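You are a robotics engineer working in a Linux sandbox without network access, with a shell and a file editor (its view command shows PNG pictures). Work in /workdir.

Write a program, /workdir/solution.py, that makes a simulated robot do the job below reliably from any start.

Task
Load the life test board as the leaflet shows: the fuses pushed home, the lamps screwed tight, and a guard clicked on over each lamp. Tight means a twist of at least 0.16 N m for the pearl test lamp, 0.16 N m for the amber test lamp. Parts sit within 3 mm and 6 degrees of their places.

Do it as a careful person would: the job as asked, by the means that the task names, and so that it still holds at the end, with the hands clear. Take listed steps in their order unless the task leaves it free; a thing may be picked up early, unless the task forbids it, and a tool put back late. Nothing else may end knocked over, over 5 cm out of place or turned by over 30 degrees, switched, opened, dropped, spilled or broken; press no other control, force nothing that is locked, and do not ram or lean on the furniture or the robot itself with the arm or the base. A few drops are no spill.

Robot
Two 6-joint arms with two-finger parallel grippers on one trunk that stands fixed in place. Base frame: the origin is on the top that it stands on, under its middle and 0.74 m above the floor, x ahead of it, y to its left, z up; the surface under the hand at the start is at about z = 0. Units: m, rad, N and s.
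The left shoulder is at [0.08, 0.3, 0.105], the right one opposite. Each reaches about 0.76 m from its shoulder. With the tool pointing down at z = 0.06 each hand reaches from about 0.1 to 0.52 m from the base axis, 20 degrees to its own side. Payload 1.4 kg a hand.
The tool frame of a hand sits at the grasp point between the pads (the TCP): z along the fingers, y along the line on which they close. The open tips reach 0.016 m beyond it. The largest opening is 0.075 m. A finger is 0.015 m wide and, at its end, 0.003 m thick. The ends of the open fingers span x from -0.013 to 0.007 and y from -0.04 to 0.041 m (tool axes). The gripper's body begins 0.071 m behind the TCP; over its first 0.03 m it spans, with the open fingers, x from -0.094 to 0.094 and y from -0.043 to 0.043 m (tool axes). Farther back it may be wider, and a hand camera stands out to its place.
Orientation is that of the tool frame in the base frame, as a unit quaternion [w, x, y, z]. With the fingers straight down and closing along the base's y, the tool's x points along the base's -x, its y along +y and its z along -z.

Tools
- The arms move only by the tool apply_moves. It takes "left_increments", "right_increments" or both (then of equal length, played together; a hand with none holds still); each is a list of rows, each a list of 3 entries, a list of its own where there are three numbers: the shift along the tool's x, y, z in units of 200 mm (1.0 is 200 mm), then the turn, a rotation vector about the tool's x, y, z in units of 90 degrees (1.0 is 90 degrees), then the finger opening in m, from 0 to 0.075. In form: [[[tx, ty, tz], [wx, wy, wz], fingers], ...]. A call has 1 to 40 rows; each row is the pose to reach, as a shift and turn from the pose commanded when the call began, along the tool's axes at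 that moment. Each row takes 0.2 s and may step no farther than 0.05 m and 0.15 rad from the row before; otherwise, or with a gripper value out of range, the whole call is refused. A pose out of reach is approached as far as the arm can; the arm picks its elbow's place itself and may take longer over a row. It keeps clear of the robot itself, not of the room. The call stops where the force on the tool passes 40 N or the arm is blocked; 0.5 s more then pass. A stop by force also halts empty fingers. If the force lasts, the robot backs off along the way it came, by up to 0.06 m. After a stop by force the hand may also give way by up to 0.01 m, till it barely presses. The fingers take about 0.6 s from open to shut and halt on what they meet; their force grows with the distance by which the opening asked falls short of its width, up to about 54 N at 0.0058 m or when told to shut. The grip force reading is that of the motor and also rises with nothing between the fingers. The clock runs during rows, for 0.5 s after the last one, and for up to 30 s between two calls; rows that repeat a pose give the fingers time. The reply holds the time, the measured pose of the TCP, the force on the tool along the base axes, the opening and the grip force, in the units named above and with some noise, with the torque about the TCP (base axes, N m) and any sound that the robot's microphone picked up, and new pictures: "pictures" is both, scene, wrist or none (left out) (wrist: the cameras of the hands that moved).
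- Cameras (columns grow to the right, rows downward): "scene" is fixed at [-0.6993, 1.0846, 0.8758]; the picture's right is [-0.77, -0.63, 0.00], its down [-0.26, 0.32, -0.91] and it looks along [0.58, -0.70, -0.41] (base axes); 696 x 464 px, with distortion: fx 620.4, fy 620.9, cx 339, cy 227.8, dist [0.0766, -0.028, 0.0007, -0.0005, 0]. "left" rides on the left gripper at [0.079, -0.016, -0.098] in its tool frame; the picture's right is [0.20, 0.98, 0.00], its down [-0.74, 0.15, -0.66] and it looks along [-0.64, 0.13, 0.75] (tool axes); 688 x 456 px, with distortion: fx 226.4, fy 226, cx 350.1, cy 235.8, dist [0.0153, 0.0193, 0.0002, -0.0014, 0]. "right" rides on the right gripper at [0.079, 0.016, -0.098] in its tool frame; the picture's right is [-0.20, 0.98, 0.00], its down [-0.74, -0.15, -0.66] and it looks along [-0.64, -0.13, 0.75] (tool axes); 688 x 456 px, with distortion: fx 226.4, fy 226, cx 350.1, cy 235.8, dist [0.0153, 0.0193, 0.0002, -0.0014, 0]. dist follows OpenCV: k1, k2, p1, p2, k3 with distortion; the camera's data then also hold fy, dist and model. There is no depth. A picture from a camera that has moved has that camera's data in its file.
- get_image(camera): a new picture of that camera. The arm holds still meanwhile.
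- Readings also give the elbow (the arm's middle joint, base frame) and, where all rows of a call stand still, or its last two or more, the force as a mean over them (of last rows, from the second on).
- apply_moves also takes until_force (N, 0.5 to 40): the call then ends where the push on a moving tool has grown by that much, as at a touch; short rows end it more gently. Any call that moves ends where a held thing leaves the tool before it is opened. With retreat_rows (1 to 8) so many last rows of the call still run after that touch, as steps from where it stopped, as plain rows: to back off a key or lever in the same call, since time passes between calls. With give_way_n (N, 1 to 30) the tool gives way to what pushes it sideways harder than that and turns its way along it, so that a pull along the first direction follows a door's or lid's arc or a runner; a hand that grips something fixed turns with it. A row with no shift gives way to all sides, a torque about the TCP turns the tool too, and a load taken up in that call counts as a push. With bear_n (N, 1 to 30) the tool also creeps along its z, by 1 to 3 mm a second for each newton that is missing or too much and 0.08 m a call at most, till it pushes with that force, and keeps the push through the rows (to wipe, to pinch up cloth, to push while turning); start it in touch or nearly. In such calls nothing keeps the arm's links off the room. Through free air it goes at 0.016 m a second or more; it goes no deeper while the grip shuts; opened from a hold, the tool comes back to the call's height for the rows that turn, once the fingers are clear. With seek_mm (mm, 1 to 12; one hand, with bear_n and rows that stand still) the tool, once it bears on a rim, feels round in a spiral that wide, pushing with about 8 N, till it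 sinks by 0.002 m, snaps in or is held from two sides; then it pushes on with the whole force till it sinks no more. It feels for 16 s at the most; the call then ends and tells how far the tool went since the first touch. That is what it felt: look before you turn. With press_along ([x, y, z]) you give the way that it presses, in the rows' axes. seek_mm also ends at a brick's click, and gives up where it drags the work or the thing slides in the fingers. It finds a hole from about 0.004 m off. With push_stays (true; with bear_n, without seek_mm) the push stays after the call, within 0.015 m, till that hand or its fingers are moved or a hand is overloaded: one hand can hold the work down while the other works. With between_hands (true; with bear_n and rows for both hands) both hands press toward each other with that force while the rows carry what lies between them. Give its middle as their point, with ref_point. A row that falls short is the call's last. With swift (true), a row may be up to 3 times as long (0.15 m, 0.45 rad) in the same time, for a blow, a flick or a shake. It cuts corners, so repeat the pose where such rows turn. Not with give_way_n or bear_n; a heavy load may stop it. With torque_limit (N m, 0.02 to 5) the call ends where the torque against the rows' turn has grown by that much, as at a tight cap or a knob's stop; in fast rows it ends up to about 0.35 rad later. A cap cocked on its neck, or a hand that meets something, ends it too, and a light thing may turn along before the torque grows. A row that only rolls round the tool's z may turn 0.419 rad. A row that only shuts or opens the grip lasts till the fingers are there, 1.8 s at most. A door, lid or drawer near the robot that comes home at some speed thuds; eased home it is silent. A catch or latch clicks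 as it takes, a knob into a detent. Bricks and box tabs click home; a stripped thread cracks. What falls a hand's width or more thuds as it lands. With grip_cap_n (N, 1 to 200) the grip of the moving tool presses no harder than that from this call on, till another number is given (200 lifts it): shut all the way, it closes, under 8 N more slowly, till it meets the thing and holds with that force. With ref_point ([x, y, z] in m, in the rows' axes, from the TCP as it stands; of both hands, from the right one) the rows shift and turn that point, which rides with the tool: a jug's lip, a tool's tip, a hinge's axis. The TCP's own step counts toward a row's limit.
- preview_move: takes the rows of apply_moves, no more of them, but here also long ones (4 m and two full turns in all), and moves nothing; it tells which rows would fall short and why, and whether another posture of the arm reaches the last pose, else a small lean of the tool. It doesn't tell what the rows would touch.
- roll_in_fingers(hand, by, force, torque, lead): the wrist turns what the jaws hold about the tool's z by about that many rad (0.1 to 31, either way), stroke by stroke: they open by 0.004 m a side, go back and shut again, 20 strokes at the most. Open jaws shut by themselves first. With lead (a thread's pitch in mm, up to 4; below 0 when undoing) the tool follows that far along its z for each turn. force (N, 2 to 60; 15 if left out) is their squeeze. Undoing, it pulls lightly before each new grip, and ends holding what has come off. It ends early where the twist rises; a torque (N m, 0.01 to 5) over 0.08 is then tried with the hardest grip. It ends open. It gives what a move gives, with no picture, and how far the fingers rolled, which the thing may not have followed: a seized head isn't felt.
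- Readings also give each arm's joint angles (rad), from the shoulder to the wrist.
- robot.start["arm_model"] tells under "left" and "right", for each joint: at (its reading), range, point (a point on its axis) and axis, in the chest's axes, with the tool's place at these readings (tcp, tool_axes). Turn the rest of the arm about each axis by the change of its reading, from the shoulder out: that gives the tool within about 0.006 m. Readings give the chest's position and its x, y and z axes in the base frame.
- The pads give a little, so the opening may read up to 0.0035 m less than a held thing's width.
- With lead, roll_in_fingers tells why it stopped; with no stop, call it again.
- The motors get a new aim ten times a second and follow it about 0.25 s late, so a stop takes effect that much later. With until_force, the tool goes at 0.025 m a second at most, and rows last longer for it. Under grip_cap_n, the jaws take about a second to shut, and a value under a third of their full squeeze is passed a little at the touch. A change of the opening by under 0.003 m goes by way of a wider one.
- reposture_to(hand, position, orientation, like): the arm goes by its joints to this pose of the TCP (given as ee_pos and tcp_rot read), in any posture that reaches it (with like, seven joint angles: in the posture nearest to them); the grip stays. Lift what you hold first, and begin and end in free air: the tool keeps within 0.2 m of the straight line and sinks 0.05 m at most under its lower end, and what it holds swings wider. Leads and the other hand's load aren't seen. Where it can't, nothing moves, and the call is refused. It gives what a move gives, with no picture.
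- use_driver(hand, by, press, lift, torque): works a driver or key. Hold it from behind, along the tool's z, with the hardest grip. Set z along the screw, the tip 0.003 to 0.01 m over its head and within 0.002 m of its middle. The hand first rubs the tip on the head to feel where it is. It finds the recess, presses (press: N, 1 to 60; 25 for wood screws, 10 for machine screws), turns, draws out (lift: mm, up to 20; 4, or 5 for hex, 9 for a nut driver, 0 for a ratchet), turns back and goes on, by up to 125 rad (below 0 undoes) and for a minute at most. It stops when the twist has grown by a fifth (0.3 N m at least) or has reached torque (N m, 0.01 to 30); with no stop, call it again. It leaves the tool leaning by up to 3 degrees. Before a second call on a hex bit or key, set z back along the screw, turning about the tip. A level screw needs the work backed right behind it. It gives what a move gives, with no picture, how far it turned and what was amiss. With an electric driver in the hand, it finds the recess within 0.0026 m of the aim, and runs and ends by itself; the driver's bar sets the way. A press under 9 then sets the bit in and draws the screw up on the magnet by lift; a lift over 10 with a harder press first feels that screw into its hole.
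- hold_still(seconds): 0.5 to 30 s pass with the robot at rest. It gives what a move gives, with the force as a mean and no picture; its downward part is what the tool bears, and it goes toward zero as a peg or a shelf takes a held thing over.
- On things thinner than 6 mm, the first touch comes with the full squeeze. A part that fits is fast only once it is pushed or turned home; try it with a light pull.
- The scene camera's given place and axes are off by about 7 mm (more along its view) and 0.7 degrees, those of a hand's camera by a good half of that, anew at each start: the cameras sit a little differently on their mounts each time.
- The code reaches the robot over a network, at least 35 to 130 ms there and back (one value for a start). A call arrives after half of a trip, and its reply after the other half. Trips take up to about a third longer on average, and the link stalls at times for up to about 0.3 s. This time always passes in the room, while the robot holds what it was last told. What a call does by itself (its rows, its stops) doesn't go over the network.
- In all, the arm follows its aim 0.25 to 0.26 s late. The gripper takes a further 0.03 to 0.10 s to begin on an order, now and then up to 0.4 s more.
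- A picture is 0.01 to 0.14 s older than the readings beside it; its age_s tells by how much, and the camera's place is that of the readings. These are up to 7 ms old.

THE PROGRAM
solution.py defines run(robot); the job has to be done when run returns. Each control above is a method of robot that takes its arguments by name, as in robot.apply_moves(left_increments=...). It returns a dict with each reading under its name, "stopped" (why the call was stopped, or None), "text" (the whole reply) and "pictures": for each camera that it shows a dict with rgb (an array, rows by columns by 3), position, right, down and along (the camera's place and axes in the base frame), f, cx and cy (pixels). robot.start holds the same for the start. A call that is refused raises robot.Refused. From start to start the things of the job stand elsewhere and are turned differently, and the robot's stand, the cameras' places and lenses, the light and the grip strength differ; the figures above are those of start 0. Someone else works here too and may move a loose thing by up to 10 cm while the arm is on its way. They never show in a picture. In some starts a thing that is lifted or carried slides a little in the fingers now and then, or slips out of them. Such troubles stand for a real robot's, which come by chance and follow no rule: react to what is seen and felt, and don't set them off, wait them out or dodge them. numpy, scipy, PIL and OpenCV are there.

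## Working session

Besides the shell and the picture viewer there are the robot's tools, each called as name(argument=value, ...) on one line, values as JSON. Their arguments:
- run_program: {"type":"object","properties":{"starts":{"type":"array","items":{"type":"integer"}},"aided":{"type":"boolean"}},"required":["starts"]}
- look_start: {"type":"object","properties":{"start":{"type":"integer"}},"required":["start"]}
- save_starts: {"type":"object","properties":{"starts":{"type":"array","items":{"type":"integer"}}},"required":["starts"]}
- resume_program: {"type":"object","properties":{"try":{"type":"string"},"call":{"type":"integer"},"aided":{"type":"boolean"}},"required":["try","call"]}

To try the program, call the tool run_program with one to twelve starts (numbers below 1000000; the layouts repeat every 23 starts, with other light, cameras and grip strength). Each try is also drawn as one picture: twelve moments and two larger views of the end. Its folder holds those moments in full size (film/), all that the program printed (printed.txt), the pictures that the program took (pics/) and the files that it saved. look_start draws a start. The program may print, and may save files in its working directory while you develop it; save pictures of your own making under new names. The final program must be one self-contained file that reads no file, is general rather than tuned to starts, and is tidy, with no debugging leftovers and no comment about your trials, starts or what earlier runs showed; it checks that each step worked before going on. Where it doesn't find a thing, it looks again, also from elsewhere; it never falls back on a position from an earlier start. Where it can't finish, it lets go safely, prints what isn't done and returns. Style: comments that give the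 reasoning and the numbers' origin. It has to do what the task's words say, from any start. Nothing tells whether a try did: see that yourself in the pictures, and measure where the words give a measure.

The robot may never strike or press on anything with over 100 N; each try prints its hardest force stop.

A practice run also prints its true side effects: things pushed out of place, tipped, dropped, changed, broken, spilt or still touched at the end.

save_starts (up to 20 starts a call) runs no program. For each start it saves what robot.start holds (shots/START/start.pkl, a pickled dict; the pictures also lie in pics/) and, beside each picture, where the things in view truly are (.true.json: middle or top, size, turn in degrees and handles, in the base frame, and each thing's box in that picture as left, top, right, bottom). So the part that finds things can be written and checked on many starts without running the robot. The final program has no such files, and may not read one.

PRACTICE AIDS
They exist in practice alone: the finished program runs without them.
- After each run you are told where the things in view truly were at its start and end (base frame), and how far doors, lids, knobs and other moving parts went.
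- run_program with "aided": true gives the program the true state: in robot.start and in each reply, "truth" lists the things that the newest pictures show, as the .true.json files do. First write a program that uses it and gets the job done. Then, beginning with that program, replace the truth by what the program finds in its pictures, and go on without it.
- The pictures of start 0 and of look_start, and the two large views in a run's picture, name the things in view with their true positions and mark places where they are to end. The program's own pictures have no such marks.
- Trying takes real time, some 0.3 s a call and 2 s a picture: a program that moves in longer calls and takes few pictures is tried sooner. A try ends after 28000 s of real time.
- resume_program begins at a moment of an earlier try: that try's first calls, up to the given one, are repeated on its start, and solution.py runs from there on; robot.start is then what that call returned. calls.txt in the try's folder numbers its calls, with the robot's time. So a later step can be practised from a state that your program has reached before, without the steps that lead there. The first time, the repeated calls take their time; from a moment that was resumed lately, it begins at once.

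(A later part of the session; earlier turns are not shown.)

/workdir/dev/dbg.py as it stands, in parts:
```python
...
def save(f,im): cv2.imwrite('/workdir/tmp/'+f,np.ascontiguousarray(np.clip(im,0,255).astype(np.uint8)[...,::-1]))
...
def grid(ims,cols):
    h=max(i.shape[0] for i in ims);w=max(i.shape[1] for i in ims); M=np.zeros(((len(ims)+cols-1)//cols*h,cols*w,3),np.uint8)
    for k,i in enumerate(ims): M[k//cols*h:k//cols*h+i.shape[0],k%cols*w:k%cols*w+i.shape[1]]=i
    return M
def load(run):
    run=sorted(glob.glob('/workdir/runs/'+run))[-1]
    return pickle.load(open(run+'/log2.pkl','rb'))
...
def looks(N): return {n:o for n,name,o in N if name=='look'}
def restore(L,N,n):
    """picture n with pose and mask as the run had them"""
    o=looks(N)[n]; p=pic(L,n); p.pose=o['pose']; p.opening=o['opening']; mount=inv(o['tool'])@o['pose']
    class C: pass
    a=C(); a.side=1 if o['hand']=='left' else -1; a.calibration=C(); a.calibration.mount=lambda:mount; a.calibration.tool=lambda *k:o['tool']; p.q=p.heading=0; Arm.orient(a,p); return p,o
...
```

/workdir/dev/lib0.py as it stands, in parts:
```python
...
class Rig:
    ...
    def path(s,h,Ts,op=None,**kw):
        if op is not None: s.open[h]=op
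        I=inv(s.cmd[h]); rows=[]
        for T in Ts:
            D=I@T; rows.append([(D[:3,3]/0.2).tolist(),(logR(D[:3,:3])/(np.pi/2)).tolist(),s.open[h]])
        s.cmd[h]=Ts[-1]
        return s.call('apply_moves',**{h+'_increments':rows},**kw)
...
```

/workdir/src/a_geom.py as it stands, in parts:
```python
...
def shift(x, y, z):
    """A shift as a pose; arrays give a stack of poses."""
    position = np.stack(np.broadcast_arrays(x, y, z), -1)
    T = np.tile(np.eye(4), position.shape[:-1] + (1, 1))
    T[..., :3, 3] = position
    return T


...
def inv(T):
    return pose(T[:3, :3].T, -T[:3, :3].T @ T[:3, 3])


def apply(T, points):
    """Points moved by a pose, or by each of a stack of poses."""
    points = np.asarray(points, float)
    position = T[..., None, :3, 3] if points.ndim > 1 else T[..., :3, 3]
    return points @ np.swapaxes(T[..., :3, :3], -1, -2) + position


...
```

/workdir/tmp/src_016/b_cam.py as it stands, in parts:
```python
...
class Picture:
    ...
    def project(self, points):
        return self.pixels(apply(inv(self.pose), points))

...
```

run_program(starts=[24,27,28,29], aided=true)

```text
start 24: the program ran to its end; ended at 277 s after 159 calls; force stops 0; side effects: none; picture: runs/017_start24/film.png
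truly, at the start (base frame, m): red fuse middle [0.139, -0.059, 0.023], turned -82.0 degrees; blue fuse middle [0.153, -0.154, 0.023], turned -82.0 degrees; red fuse middle [0.146, -0.106, 0.023], turned -82.0 degrees; red fuse middle [0.159, -0.201, 0.023], turned -82.0 degrees; blue fuse middle [0.132, -0.011, 0.023], turned -82.0 degrees; pearl test lamp middle [0.345, -0.453, 0.049], turned -72.0 degrees; amber test lamp middle [0.251, -0.403, 0.049], turned -72.0 degrees; pearl test lamp middle [0.405, -0.394, 0.049], turned -72.0 degrees; pearl test lamp middle [0.273, -0.476, 0.049], turned -72.0 degrees; amber test lamp middle [0.322, -0.381, 0.049], turned -72.0 degrees; wire guard middle [0.159, 0.269, 0.057], turned -108.0 degrees; wire guard middle [0.106, 0.109, 0.057], turned -64.0 degrees; wire guard middle [0.369, 0.305, 0.057], turned -70.0 degrees; wire guard middle [0.216, 0.161, 0.057], turned -123.0 degrees; wire guard middle [0.26, 0.269, 0.057], turned -97.0 degrees; lamp holding block middle [0.333, -0.417, 0.012], turned -72.0 degrees
truly, at the end (base frame, m): red fuse middle [0.139, -0.059, 0.023], turned -82.0 degrees; blue fuse middle [0.153, -0.154, 0.023], turned -82.0 degrees; red fuse middle [0.18, -0.048, 0.007], turned 70.0 degrees; red fuse middle [0.159, -0.201, 0.023], turned -82.0 degrees; blue fuse middle [0.186, -0.008, 0.007], turned -45.0 degrees; pearl test lamp middle [0.345, -0.453, 0.049], turned -72.0 degrees; amber test lamp middle [0.297, -0.049, 0.066], turned 4.0 degrees; pearl test lamp middle [0.405, -0.394, 0.049], turned -72.0 degrees; pearl test lamp middle [0.289, -0.336, 0.02], turned -74.0 degrees; wire guard middle [0.159, 0.269, 0.057], turned -108.0 degrees; wire guard middle [0.117, 0.064, 0.057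], turned -67.0 degrees; wire guard middle [0.369, 0.305, 0.057], turned -70.0 degrees; wire guard middle [0.216, 0.161, 0.057], turned -123.0 degrees; wire guard middle [0.26, 0.269, 0.057], turned -97.0 degrees; fuse holding strip middle [0.146, -0.106, 0.009], turned -82.0 degrees; lamp holding block middle [0.333, -0.417, 0.012], turned -72.0 degrees

start 27: the program ran to its end; ended at 288 s after 162 calls; force stops 0; side effects: none; picture: runs/017_start27/film.png
truly, at the start (base frame, m): red fuse middle [0.157, 0.078, 0.023], turned -87.0 degrees; blue fuse middle [0.162, -0.018, 0.023], turned -87.0 degrees; red fuse middle [0.159, 0.03, 0.023], turned -87.0 degrees; red fuse middle [0.165, -0.066, 0.023], turned -87.0 degrees; blue fuse middle [0.154, 0.126, 0.023], turned -87.0 degrees; pearl test lamp middle [0.434, -0.256, 0.049], turned -70.0 degrees; amber test lamp middle [0.338, -0.21, 0.049], turned -70.0 degrees; pearl test lamp middle [0.492, -0.195, 0.049], turned -70.0 degrees; pearl test lamp middle [0.363, -0.281, 0.049], turned -70.0 degrees; amber test lamp middle [0.408, -0.184, 0.049], turned -70.0 degrees; wire guard middle [0.108, 0.461, 0.057], turned -110.0 degrees; wire guard middle [0.171, 0.277, 0.057], turned -63.0 degrees; wire guard middle [0.234, 0.461, 0.057], turned -102.0 degrees; wire guard middle [0.293, 0.372, 0.057], turned -68.0 degrees; wire guard middle [0.386, 0.412, 0.057], turned -111.0 degrees; lamp holding block middle [0.421, -0.22, 0.012], turned -70.0 degrees
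truly, at the end (base frame, m): red fuse middle [0.264, 0.1, 0.053], turned -90.0 degrees; blue fuse middle [0.162, -0.018, 0.023], turned -87.0 degrees; red fuse middle [0.16, 0.03, 0.023], turned -87.0 degrees; red fuse middle [0.165, -0.066, 0.023], turned -87.0 degrees; blue fuse middle [0.177, 0.196, 0.007], turned -69.0 degrees; pearl test lamp middle [0.438, -0.256, 0.049], turned -70.0 degrees; amber test lamp middle [0.467, 0.232, 0.025], turned -113.0 degrees; pearl test lamp middle [0.492, -0.195, 0.049], turned -70.0 degrees; pearl test lamp middle [0.36, -0.284, 0.043], turned 28.0 degrees; amber test lamp middle [0.408, -0.184, 0.049], turned -70.0 degrees; wire guard middle [0.425, 0.104, 0.028], turned 13.0 degrees; wire guard middle [0.171, 0.277, 0.057], turned -63.0 degrees; wire guard middle [0.234, 0.461, 0.057], turned -102.0 degrees; wire guard middle [0.293, 0.372, 0.057], turned -68.0 degrees; wire guard middle [0.386, 0.412, 0.057], turned -111.0 degrees; leaflet middle [0.606, 0.172, 0.133], turned -82.0 degrees

start 28: the program ran to its end; ended at 241 s after 138 calls; force stops 0; side effects: none; picture: runs/017_start28/film.png
truly, at the start (base frame, m): red fuse middle [0.193, 0.015, 0.023], turned -89.0 degrees; blue fuse middle [0.195, -0.081, 0.023], turned -89.0 degrees; red fuse middle [0.194, -0.033, 0.023], turned -89.0 degrees; red fuse middle [0.196, -0.129, 0.023], turned -89.0 degrees; blue fuse middle [0.192, 0.063, 0.023], turned -89.0 degrees; pearl test lamp middle [0.356, -0.386, 0.049], turned -96.0 degrees; amber test lamp middle [0.289, -0.303, 0.049], turned -96.0 degrees; pearl test lamp middle [0.435, -0.355, 0.049], turned -96.0 degrees; pearl test lamp middle [0.282, -0.378, 0.049], turned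 -96.0 degrees; amber test lamp middle [0.364, -0.31, 0.049], turned -96.0 degrees; wire guard middle [0.148, 0.389, 0.057], turned -110.0 degrees; wire guard middle [0.135, 0.14, 0.057], turned -109.0 degrees; wire guard middle [0.39, 0.405, 0.057], turned -91.0 degrees; wire guard middle [0.202, 0.241, 0.057], turned -66.0 degrees; wire guard middle [0.372, 0.295, 0.057], turned -83.0 degrees; lamp holding block middle [0.36, -0.348, 0.012], turned -96.0 degrees
truly, at the end (base frame, m): red fuse middle [0.193, 0.015, 0.023], turned -89.0 degrees; blue fuse middle [0.195, -0.081, 0.023], turned -89.0 degrees; red fuse middle [0.194, -0.033, 0.023], turned -89.0 degrees; red fuse middle [0.218, -0.07, 0.016], turned -89.0 degrees; blue fuse middle [0.192, 0.063, 0.023], turned -89.0 degrees; pearl test lamp middle [0.356, -0.386, 0.049], turned -96.0 degrees; amber test lamp middle [0.154, 0.101, 0.02], turned -7.0 degrees; pearl test lamp middle [0.435, -0.356, 0.049], turned -96.0 degrees; pearl test lamp middle [0.13, -0.31, 0.02], turned 20.0 degrees; amber test lamp middle [0.368, -0.31, 0.049], turned -94.0 degrees; wire guard middle [0.148, 0.389, 0.057], turned -110.0 degrees; wire guard middle [0.119, 0.134, 0.057], turned -144.0 degrees; wire guard middle [0.39, 0.405, 0.057], turned -91.0 degrees; wire guard middle [0.202, 0.241, 0.057], turned -66.0 degrees; wire guard middle [0.441, 0.268, 0.028], turned -45.0 degrees; leaflet middle [0.579, 0.099, 0.133], turned -98.0 degrees

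start 29: the program ran to its end; ended at 284 s after 157 calls; force stops 0; side effects: none; picture: runs/017_start29/film.png
truly, at the start (base frame, m): red fuse middle [0.166, 0.115, 0.023], turned -91.0 degrees; blue fuse middle [0.164, 0.019, 0.023], turned -91.0 degrees; red fuse middle [0.165, 0.067, 0.023], turned -91.0 degrees; red fuse middle [0.163, -0.029, 0.023], turned -91.0 degrees; pearl test lamp middle [0.268, -0.243, 0.049], turned -76.0 degrees; amber test lamp middle [0.177, -0.187, 0.049], turned -76.0 degrees; pearl test lamp middle [0.332, -0.188, 0.049], turned -76.0 degrees; pearl test lamp middle [0.195, -0.261, 0.049], turned -76.0 degrees; amber test lamp middle [0.25, -0.169, 0.049], turned -76.0 degrees; wire guard middle [0.111, 0.441, 0.057], turned -65.0 degrees; wire guard middle [0.175, 0.334, 0.057], turned -78.0 degrees; wire guard middle [0.281, 0.532, 0.057], turned -68.0 degrees; wire guard middle [0.295, 0.42, 0.057], turned -111.0 degrees; wire guard middle [0.433, 0.491, 0.057], turned -108.0 degrees; lamp holding block middle [0.259, -0.206, 0.012], turned -76.0 degrees; leaflet middle [0.489, 0.21, 0.133], turned -89.0 degrees
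truly, at the end (base frame, m): blue fuse middle [0.164, 0.019, 0.023], turned -91.0 degrees; red fuse middle [0.165, 0.067, 0.023], turned -91.0 degrees; red fuse middle [0.163, -0.029, 0.023], turned -91.0 degrees; blue fuse middle [0.185, 0.219, 0.007], turned -123.0 degrees; pearl test lamp middle [0.357, -0.117, 0.034], turned -60.0 degrees; amber test lamp middle [0.332, 0.223, 0.072], turned 1.0 degrees; pearl test lamp middle [0.336, -0.191, 0.049], turned -79.0 degrees; pearl test lamp middle [0.195, -0.261, 0.049], turned -76.0 degrees; amber test lamp middle [0.246, -0.17, 0.049], turned -76.0 degrees; wire guard middle [0.111, 0.441, 0.057], turned -65.0 degrees; wire guard middle [0.175, 0.334, 0.057], turned -78.0 degrees; wire guard middle [0.281, 0.532, 0.057], turned -68.0 degrees; wire guard middle [0.265, 0.392, 0.057], turned -114.0 degrees; wire guard middle [0.433, 0.491, 0.057], turned -108.0 degrees; leaflet middle [0.489, 0.21, 0.133], turned -89.0 degrees; fuse holding strip middle [0.165, 0.067, 0.009], turned -91.0 degrees
```

```bash
cd /workdir && grep -h "DROP\|MISHAP\|TRUTH" runs/017_*/trace.txt | sed "s/'size.*'yaw/yaw/; s/'foot.*//" | cut -c1-130; cat > tmp/g.py <<'E'
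exec(open('/workdir/dev/dbg.py').read())
ims=[]
for d in sorted(glob.glob('/workdir/runs/017_*')):
    L,N=load(os.path.basename(d)); seen=set()
    T={}
    for l in open(d+'/trace.txt'):
        if 'TRUTH' in l: t=eval(l.split('TRUTH')[1]); T[t['name']]=t
    for n,o in looks(N).items():
        if o.get('tag','far')!='far' and o['tag'] not in seen:
            seen.add(o['tag']); p,o=restore(L,N,n); W=o['board']@inv(shift(.3,round(o['board'][1,3]*20)/20,0))
            c=p.project(apply(W,T[o['tag']]['centre'])); ims.append(cv2.resize(cv2.getRectSubPix(p.rgb,(110,110),tuple(c.tolist())),(220,220),interpolation=cv2.INTER_CUBIC).clip(0,255))
save('m.png',grid(ims,6))
E
python3 tmp/g.py
```

```text
[41 74s] DROP red fuse [244.5 -98.1 107.6]
[57 101s] DROP blue fuse [211.9   8.1 124. ]
[72 125s] DROP pearl lamp [ 337.7 -326.4  194.4]
[89 149s] DROP amber lamp [298.2 -47.8 174.6]
[105 170s] DROP guard [120.7  63.2 190.2]
[127 209s] TRUTH {'name': 'red fuse', 'centre': [0.18, -0.048, 0.007], yaw': 70.0, 'tilt': 90, 
[133 219s] TRUTH {'name': 'blue fuse', 'centre': [0.186, -0.008, 0.007], yaw': -45.0, 'tilt': 90, 
[139 231s] TRUTH {'name': 'amber test lamp', 'centre': [0.297, -0.049, 0.066], yaw': 4.0, 'tilt': 0, 
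[145 244s] TRUTH {'name': 'pearl test lamp', 'centre': [0.289, -0.336, 0.02], yaw': -74.0, 'tilt': 78, 
[151 257s] TRUTH {'name': 'wire guard', 'centre': [0.117, 0.064, 0.057], yaw': -67.0, 'tilt': 0, 
[42 82s] DROP red fuse [259.2  87.5  85.9]
[57 103s] DROP blue fuse [263.9 163.7  98.5]
[73 126s] DROP pearl lamp [ 335.8 -275.9  160.4]
[90 150s] DROP amber lamp [315.5 147.4 145.9]
[106 180s] DROP guard [334.9 127.6 254.3]
[127 212s] TRUTH {'name': 'red fuse', 'centre': [0.264, 0.1, 0.053], yaw': -90.0, 'tilt': 1, 
[134 230s] TRUTH {'name': 'blue fuse', 'centre': [0.177, 0.196, 0.007], yaw': -69.0, 'tilt': 90, 
[140 242s] TRUTH {'name': 'pearl test lamp', 'centre': [0.36, -0.284, 0.043], yaw': 28.0, 'tilt': 78, 
[148 257s] TRUTH {'name': 'amber test lamp', 'centre': [0.467, 0.232, 0.025], yaw': -113.0, 'tilt': 93, 
[156 276s] TRUTH {'name': 'wire guard', 'centre': [0.425, 0.104, 0.028], yaw': 13.0, 'tilt': 94, 
[41 76s] DROP red fuse [227.3 -68.2 136.5]
[46 88s] MISHAP the blue fuse has moved
[62 113s] DROP pearl lamp [ 306.6 -303.1  221.3]
[77 135s] DROP amber lamp [310.8  51.4 166. ]
[95 164s] DROP guard [385.4 204.4 190.6]
[116 197s] TRUTH {'name': 'red fuse', 'centre': [0.218, -0.07, 0.016], yaw': -89.0, 'tilt': 30, 
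[122 207s] TRUTH {'name': 'amber test lamp', 'centre': [0.368, -0.31, 0.049], yaw': -94.0, 'tilt': 7, 
[128 221s] TRUTH {'name': 'pearl test lamp', 'centre': [0.13, -0.31, 0.02], yaw': 20.0, 'tilt': 78, 
[130 224s] TRUTH {'name': 'wire guard', 'centre': [0.441, 0.268, 0.028], yaw': -45.0, 'tilt': 94, 
[41 81s] DROP red fuse [232.6 152.4 114.5]
[56 101s] DROP blue fuse [240.4 210.5 102. ]
[71 125s] DROP pearl lamp [ 294.5 -154.9  206.6]
[86 156s] DROP amber lamp [330.3 241.9 154.4]
[101 175s] DROP guard [268.7 399.6 188.4]
[122 208s] TRUTH {'name': 'red fuse', 'centre': [0.204, 0.123, 0.015], yaw': -57.0, 'tilt': 90, 
[129 226s] TRUTH {'name': 'blue fuse', 'centre': [0.185, 0.219, 0.007], yaw': -123.0, 'tilt': 90, 
[135 237s] TRUTH {'name': 'pearl test lamp', 'centre': [0.336, -0.191, 0.049], yaw': -79.0, 'tilt': 10, 
[143 253s] TRUTH {'name': 'amber test lamp', 'centre': [0.246, -0.17, 0.049], yaw': -76.0, 'tilt': 7, 
[149 265s] TRUTH {'name': 'wire guard', 'centre': [0.265, 0.392, 0.057], yaw': -114.0, 'tilt': 0, 
```

View /workdir/tmp/m.png

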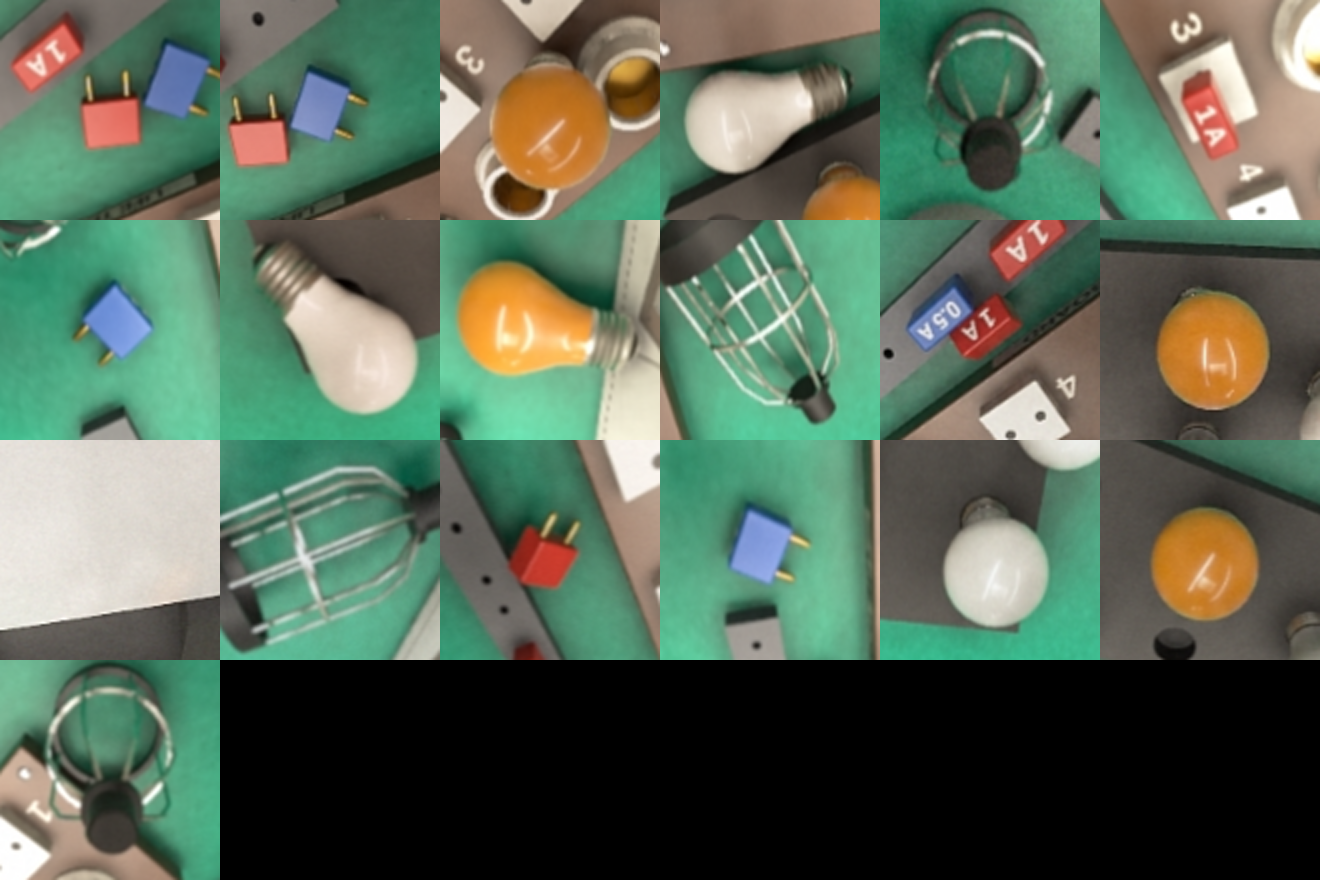

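```bash
cd /workdir && wc -l src/*.py dev/*.py dev/*.sh && cat dev/mk.sh && cat src/a_geom.py src/b_cam.py
```

```text
   121 src/a_geom.py
   220 src/b_cam.py
    86 src/c_board.py
   291 src/d_parts.py
   444 src/e_arm.py
   138 src/f_plan.py
   289 src/g_bench.py
   141 src/h_job.py
   326 src/i_run.py
    57 dev/ba_board.py
    79 dev/ba_fing.py
    36 dev/ba_fuse.py
    43 dev/ba_lamp.py
    72 dev/ba_parts.py
    33 dev/cam0.py
    52 dev/dbg.py
    13 dev/e1.py
    12 dev/e2.py
    17 dev/e3.py
    33 dev/fit0.py
    48 dev/kin0.py
    15 dev/layouts.py
    33 dev/lib0.py
    33 dev/rec.py
    12 dev/show.py
    17 dev/t1.py
    45 dev/t2.py
    10 dev/t3.py
    25 dev/t_close.py
    17 dev/t_hold.py
    17 dev/t_lag.py
    46 dev/t_plan.py
    10 dev/t_short.py
    34 dev/t_survey.py
    37 dev/x1.py
    55 dev/x2.py
     6 dev/x3.py
    46 dev/x4.py
    19 dev/x5.py
    32 dev/x6.py
    45 dev/x_common.py
     3 dev/ev.sh
     3 dev/mk.sh
  3111 total
#!/bin/bash
# dev build: all modules with the trace lines, an optional experiment, and the recorder
cd /workdir; cat src/[a-z]_*.py ${1:+dev/$1} dev/rec.py > solution.py; python3 -m py_compile solution.py; date
import re
from collections import namedtuple
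from itertools import product

import cv2
import numpy as np
from scipy.ndimage import gaussian_filter1d
from scipy.optimize import linear_sum_assignment
from scipy.sparse.csgraph import dijkstra
from scipy.spatial.transform import Rotation

# ---------------------------------------------------------------- geometry
# A pose is a 4 x 4 matrix. Lengths are in m and angles in rad.

DEG = np.pi / 180
UP = np.array([0.0, 0.0, 1.0])
HANDS = ("left", "right")


def rot(vector):
    return cv2.Rodrigues(np.asarray(vector, float))[0]


def rotvec(matrix):
    return Rotation.from_matrix(matrix[:3, :3]).as_rotvec()


def pose(rotation=None, position=None):
    T = np.eye(4)
    if rotation is not None:
        T[:3, :3] = rotation[:3, :3]
    if position is not None:
        T[:3, 3] = position
    return T


def shift(x, y, z):
    """A shift as a pose; arrays give a stack of poses."""
    position = np.stack(np.broadcast_arrays(x, y, z), -1)
    T = np.tile(np.eye(4), position.shape[:-1] + (1, 1))
    T[..., :3, 3] = position
    return T


def turn(axis, angle):
    """A turn about the axis "x", "y" or "z" as a pose; an array gives a stack of poses."""
    i, j = {"x": (1, 2), "y": (2, 0), "z": (0, 1)}[axis]
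    T = np.tile(np.eye(4), np.shape(angle) + (1, 1))
    T[..., i, i] = T[..., j, j] = np.cos(angle)
    T[..., j, i] = np.sin(angle)
    T[..., i, j] = -T[..., j, i]
    return T


def about(point, T):
    """The motion T with its turn taken about a point."""
    return shift(*point) @ T @ shift(*-np.asarray(point))


def twist(x):
    """Pose from three shifts and a rotation vector."""
    return pose(rot(x[3:6]), x[:3])


def inv(T):
    return pose(T[:3, :3].T, -T[:3, :3].T @ T[:3, 3])


def apply(T, points):
    """Points moved by a pose, or by each of a stack of poses."""
    points = np.asarray(points, float)
    position = T[..., None, :3, 3] if points.ndim > 1 else T[..., :3, 3]
    return points @ np.swapaxes(T[..., :3, :3], -1, -2) + position


def norm(v):
    return np.linalg.norm(v, axis=-1)


def unit(v):
    return v / (np.linalg.norm(v, axis=-1, keepdims=True) + 1e-12)


def wrap(angle):
    return (angle + np.pi) % (2 * np.pi) - np.pi


def yaw_of(T):
    """Turn about the vertical, read from the y axis: it is level in parts and tool alike."""
    return np.arctan2(-T[0, 1], T[1, 1])


def tilt_of(T):
    return np.arccos(np.clip(T[2, 2], -1, 1))


def nearest_rotation(matrix):
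    u, _, vt = np.linalg.svd(matrix)
    return u @ vt


def difference(A, B):
    """Shift and rotation vector that lead from pose B to pose A, in their common frame."""
    return np.r_[A[:3, 3] - B[:3, 3], rotvec(A[:3, :3] @ B[:3, :3].T)]


def moved(T, d):
    """The inverse of difference."""
    return pose(rot(d[3:]) @ T[:3, :3], T[:3, 3] + d[:3])


def spread_of(shift_spread, turn_spread):
    """The covariance of a pose from its standard deviations."""
    return np.diag(np.repeat([shift_spread, turn_spread], 3) ** 2)


def jacobian(function, x, step=1e-6):
    y = function(x)
    return y, np.stack([(function(x + step * e) - y) / step for e in np.eye(len(x))], -1)


# ---------------------------------------------------------------- pictures
# Things are measured by laying the edges of a model over a picture. An edge point is a row of
# twelve numbers: its place, its tangent, the direction that leads out across it, and the mix of
# R, G and B that falls in that direction.

BRIGHT = np.array([0.33, 0.34, 0.33])
DARK = -BRIGHT
REDDISH = np.array([1.0, -1.0, 0.0])
BLUISH = np.array([0.0, -1.0, 1.0])
ANY_STEP = np.zeros(3)     # for shiny metal, which may be lighter or darker than its background


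class Picture:
    def __init__(self, data):
        self.rgb = np.asarray(data["rgb"], np.float32)
        self.height, self.width = self.rgb.shape[:2]
        self.focal = np.array([data["f"], data.get("fy", data["f"])], float)
        self.centre = np.array([data["cx"], data["cy"]], float)
        self.dist = np.array(data.get("dist", np.zeros(5)), float)
        axes = np.c_[data["right"], data["down"], data["along"]]
        self.read = pose(nearest_rotation(axes), data["position"])   # by the motors
        self.pose = self.read                                        # best estimate
        self.hidden = np.zeros((self.height, self.width), np.uint8)  # covered by the gripper
        self.hidden_between = self.hidden.copy()                     # the same for a thing between the fingers

    def pixels(self, points):
        """Pixels of points given in the camera's frame."""
        z = np.maximum(points[..., 2], 1e-3)
        x, y = points[..., 0] / z, points[..., 1] / z
        x, y = np.clip(x, -9, 9), np.clip(y, -9, 9)
        r2 = np.minimum(x * x + y * y, 6)    # the lens formula holds only near the picture
        k1, k2, p1, p2, k3 = self.dist
        gain = 1 + r2 * (k1 + r2 * (k2 + r2 * k3))
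        u = x * gain + 2 * p1 * x * y + p2 * (r2 + 2 * x * x)
        v = y * gain + p1 * (r2 + 2 * y * y) + 2 * p2 * x * y
        return np.stack([u, v], -1) * self.focal + self.centre

    def project(self, points):
        return self.pixels(apply(inv(self.pose), points))

    def on_level(self, pixels, z):
        """Where the rays through these pixels meet the level z."""
        K = np.array([[self.focal[0], 0, self.centre[0]], [0, self.focal[1], self.centre[1]], [0, 0, 1]])
        pixels = np.asarray(pixels, float).reshape(-1, 1, 2)
        flat = cv2.undistortPointsIter(pixels, K, self.dist, None, None, (3, 30, 1e-6))[:, 0]
        rays = np.c_[flat, np.ones(len(flat))] @ self.pose[:3, :3].T
        return self.pose[:3, 3] + rays * ((z - self.pose[2, 3]) / np.minimum(rays[:, 2], -1e-3))[:, None]

    def free(self, pixels, hidden=None):
        """Which pixels are in the picture and not covered."""
        hidden = self.hidden if hidden is None else hidden
        u, v = pixels[..., 0], pixels[..., 1]
        inside = (u > 3) & (u < self.width - 4) & (v > 3) & (v < self.height - 4)
        rows = np.clip(v + 0.5, 0, self.height - 1).astype(int)
        columns = np.clip(u + 0.5, 0, self.width - 1).astype(int)
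        return inside & (hidden[rows, columns] == 0)

    def sample(self, pixels, image=None):
        image = self.rgb if image is None else image
        grid = np.asarray(pixels, np.float32)
        if grid.ndim == 2:
            return self.sample(grid[None], image)[0]
        return cv2.remap(image, grid[..., 0], grid[..., 1], cv2.INTER_LINEAR,
                         borderMode=cv2.BORDER_REPLICATE)

    def cover(self, mask, points, margin=3):
        """Mark the outline of a convex body (points in the camera's frame) in a mask."""
        points = points[points[:, 2] > 0.01]
        if len(points) > 2:
            hull = cv2.convexHull(np.round(self.pixels(points)).astype(np.int32))
            cv2.fillConvexPoly(mask, hull, 1)
            if margin:
                cv2.polylines(mask, [hull], True, 1, 2 * margin)


def is_colour(rgb, name):
    """Colour classes by ratios, wide enough for shade and for the cameras' colour casts."""
    red, green, blue = np.moveaxis(rgb, -1, 0)
    if name == "red":
        return (red > 1.8 * green + 10) & (blue > 0.6 * green)
    if name == "blue":
        return (blue > 1.2 * green + 8) & (blue > 1.4 * red + 8)
    if name == "amber":
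        return (red > 1.12 * green + 5) & (green > 1.45 * blue + 5)
    if name == "pearl":
        return (rgb.min(-1) > 0.68 * rgb.max(-1)) & (green > 125)
    if name == "green":
        return (green > 1.3 * red + 15) & (green > blue)
    return (rgb.max(-1) < 110) & (np.abs(green - red) < 30)     # black


def top_view(picture, z, cell):
    """The picture laid on the level z of the bench within reach: places, colours, which are seen."""
    x, y = np.meshgrid(np.arange(0.0, 0.62, cell), np.arange(-0.8, 0.85, cell), indexing="ij")
    places = np.stack([x, y, np.full_like(x, z)], -1)
    local = apply(inv(picture.pose), places)
    pixels = picture.pixels(local)
    return places, picture.sample(pixels), picture.free(pixels) & (local[..., 2] > 0.02)


def peaks(score, count, radius, least):
    """The highest cells of a map that reach a least value, at least radius cells apart."""
    score, found = score.copy(), []
    for _ in range(count):
        i, j = np.unravel_index(score.argmax(), score.shape)
        if score[i, j] < least:
            break
        found.append((float(score[i, j]), i, j))
        cv2.circle(score, (int(j), int(i)), radius, -1e9, -1)
    return found


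def line_edge(a, b, outward, colour, count, trim=0.12):
    a, b = np.asarray(a, float), np.asarray(b, float)
    t = np.linspace(trim, 1 - trim, count)[:, None]
    return np.c_[a + t * (b - a), np.tile(np.r_[unit(b - a), outward, colour], (count, 1))]


def arc_edge(centre, radius, colour, count, middle=0.0, half=np.pi):
    """Points of a level circle within half of the bearing middle."""
    a = middle + half * (2 * (np.arange(count) + 0.5) / count - 1)
    out = np.c_[np.cos(a), np.sin(a), 0 * a]
    return np.c_[np.asarray(centre) + radius * out, np.cross(UP, out), out, np.tile(colour, (count, 1))]


def crease_edge(eye, points, tangent, a, b, colour):
    """A crease between faces with the normals a and b is an outline where just one faces the eye."""
    edges = np.hstack(np.broadcast_arrays(points, tangent, a + b, colour))
    return edges[(((eye - points) * a).sum(1) > 0) != (((eye - points) * b).sum(1) > 0)]


def rim_edge(eye, radius, z, up, out, colour, count):
    """Outline at the upper or lower (up: 1, -1), outer or inner (out: 1, -1) rim of a tube."""
    arc = arc_edge(z * UP, radius, colour, count)
    return crease_edge(eye, arc[:, :3], arc[:, 3:6], up * UP, out * arc[:, 6:9], colour)


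def cone_edge(eye, low, high, colour, count):
    """Outline on both flanks of a cone about the z axis between two (radius, z)."""
    radius, z = np.tile(np.linspace(low, high, 2 * count + 1)[1::2].T, 2)
    slope = (high[0] - low[0]) / (high[1] - low[1])
    cosine = (radius - slope * (z - eye[2])) / (norm(eye[:2]) + 1e-9)
    a = np.arctan2(eye[1], eye[0]) + np.repeat([1, -1], count) * np.arccos(np.clip(cosine, -1, 1))
    out = np.c_[np.cos(a), np.sin(a), 0 * a]
    points, normal = radius[:, None] * out + z[:, None] * UP, unit(out - slope * UP)
    edges = np.hstack(np.broadcast_arrays(points, unit(np.cross(normal, points - eye)), normal, colour))
    return edges[np.abs(cosine) < 0.95]


def ball_edge(eye, centre, radius, colour, count):
    towards, sine = unit(eye - centre), min(radius / norm(eye - centre), 0.99)
    u, a = unit(np.cross(towards, [0.01, 0.02, 1])), np.arange(count)[:, None] * 2 * np.pi / count
    normal = sine * towards + np.sqrt(1 - sine ** 2) * (u * np.cos(a) + np.cross(towards, u) * np.sin(a))
    return np.hstack(np.broadcast_arrays(centre + radius * normal, unit(np.cross(normal, towards)), normal, colour))


def find_edges(picture, edges, T, reach, hidden):
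    """Search across each model edge (T: model to camera) for the step in colour that it makes.

    Gives which points are in view, which of them were found, where, and the edges' normals.
    """
    points = apply(T, edges[:, :3])
    at = picture.pixels(points)
    along = unit(picture.pixels(points + 1e-4 * edges[:, 3:6] @ T[:3, :3].T) - at)
    out = picture.pixels(points + 1e-4 * edges[:, 6:9] @ T[:3, :3].T) - at
    normal = np.c_[along[:, 1], -along[:, 0]]
    normal *= np.sign((normal * out).sum(1))[:, None]
    steps = np.arange(-reach - 2, reach + 2.01, 0.5)
    line = at[:, None] + steps[None, :, None] * normal[:, None]
    profile = sum(picture.sample(line + k * along[:, None]) for k in (-0.8, 0, 0.8)) / 3
    slope, colour = -2 * gaussian_filter1d(profile, 1.4, axis=1, order=1), edges[:, None, 9:12]
    fall = np.where(colour.any(2), (slope * colour).sum(2), np.abs(slope).mean(2))
    inner = fall[:, 1:-1]
    peak = (inner >= fall[:, :-2]) & (inner > fall[:, 2:]) & (np.abs(steps[1:-1]) <= reach)
    # Steps under 3 grey levels a pixel are grain; of the others, near and strong ones win.
    score = np.sqrt(np.where(peak & (inner > 3), inner, 0)) * np.exp(-0.5 * (steps[1:-1] / reach) ** 2)
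    i, j = np.arange(len(edges)), score.argmax(1) + 1
    a, b, c = fall[i, j - 1], fall[i, j], fall[i, j + 1]
    offset = steps[j] + np.clip(0.25 * (a - c) / np.minimum(a - 2 * b + c, -1e-6), -0.5, 0.5)
    visible = (points[:, 2] > 0.02) & picture.free(at, hidden)
    return visible, visible & (score.max(1) > 0), at + offset[:, None] * normal, normal


class Fit:
    """Fits the parameters x of a model's pose, place(x) in the camera's frame, to a picture.

    edges_of(eye) gives the model's edges as seen from that point of its own frame. spread is
    how far x is expected to lie from zero: standard deviations or a covariance matrix.
    """

    def __init__(self, picture, edges_of, place, spread, reaches=(8, 5, 3, 2), start=None, hidden=None):
        spread = np.asarray(spread, float)
        prior = np.diag(spread ** -2.0) if spread.ndim == 1 else np.linalg.inv(spread)
        x = np.zeros(len(spread)) if start is None else np.array(start, float)
        information = prior
        for reach in reaches:
            edges = edges_of(inv(place(x))[:3, 3])
            _, found, at, normal = find_edges(picture, edges, place(x), reach, hidden)
            points, at, normal = edges[found, :3], at[found], normal[found]
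            if len(points) < 4:
                break
            miss, J = jacobian(lambda v: ((picture.pixels(apply(place(v), points)) - at) * normal).sum(1), x)
            step = np.zeros(len(x))
            for width in np.array([1.0, 0.6, 0.4, 0.3, 0.25]) * reach:
                # Blur and glare move an edge by some 0.7 px; strays count less and less.
                weight = 1 / (1 + ((miss + J @ step) / width) ** 2) ** 2 / 0.7 ** 2
                information = J.T @ (J * weight[:, None]) + prior
                step = -np.linalg.solve(information, J.T @ (weight * miss) + prior @ x)
            x = x + step
        self.x, self.pose, self.covariance = x, place(x), np.linalg.inv(information)
        self.information = information - prior
        self.edges = edges_of(inv(self.pose)[:3, 3])
        self.visible, found, at, normal = find_edges(picture, self.edges, self.pose, 2, hidden)
        miss = ((picture.pixels(apply(self.pose, self.edges[:, :3])) - at) * normal).sum(1)
        self.matched = found & (np.abs(miss) < 0.9)
        self.count = int(self.matched.sum())
        self.share = self.count / max(int(self.visible.sum()), 1)
        self.score = self.count * self.share - 0.5 * x @ prior @ x
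```

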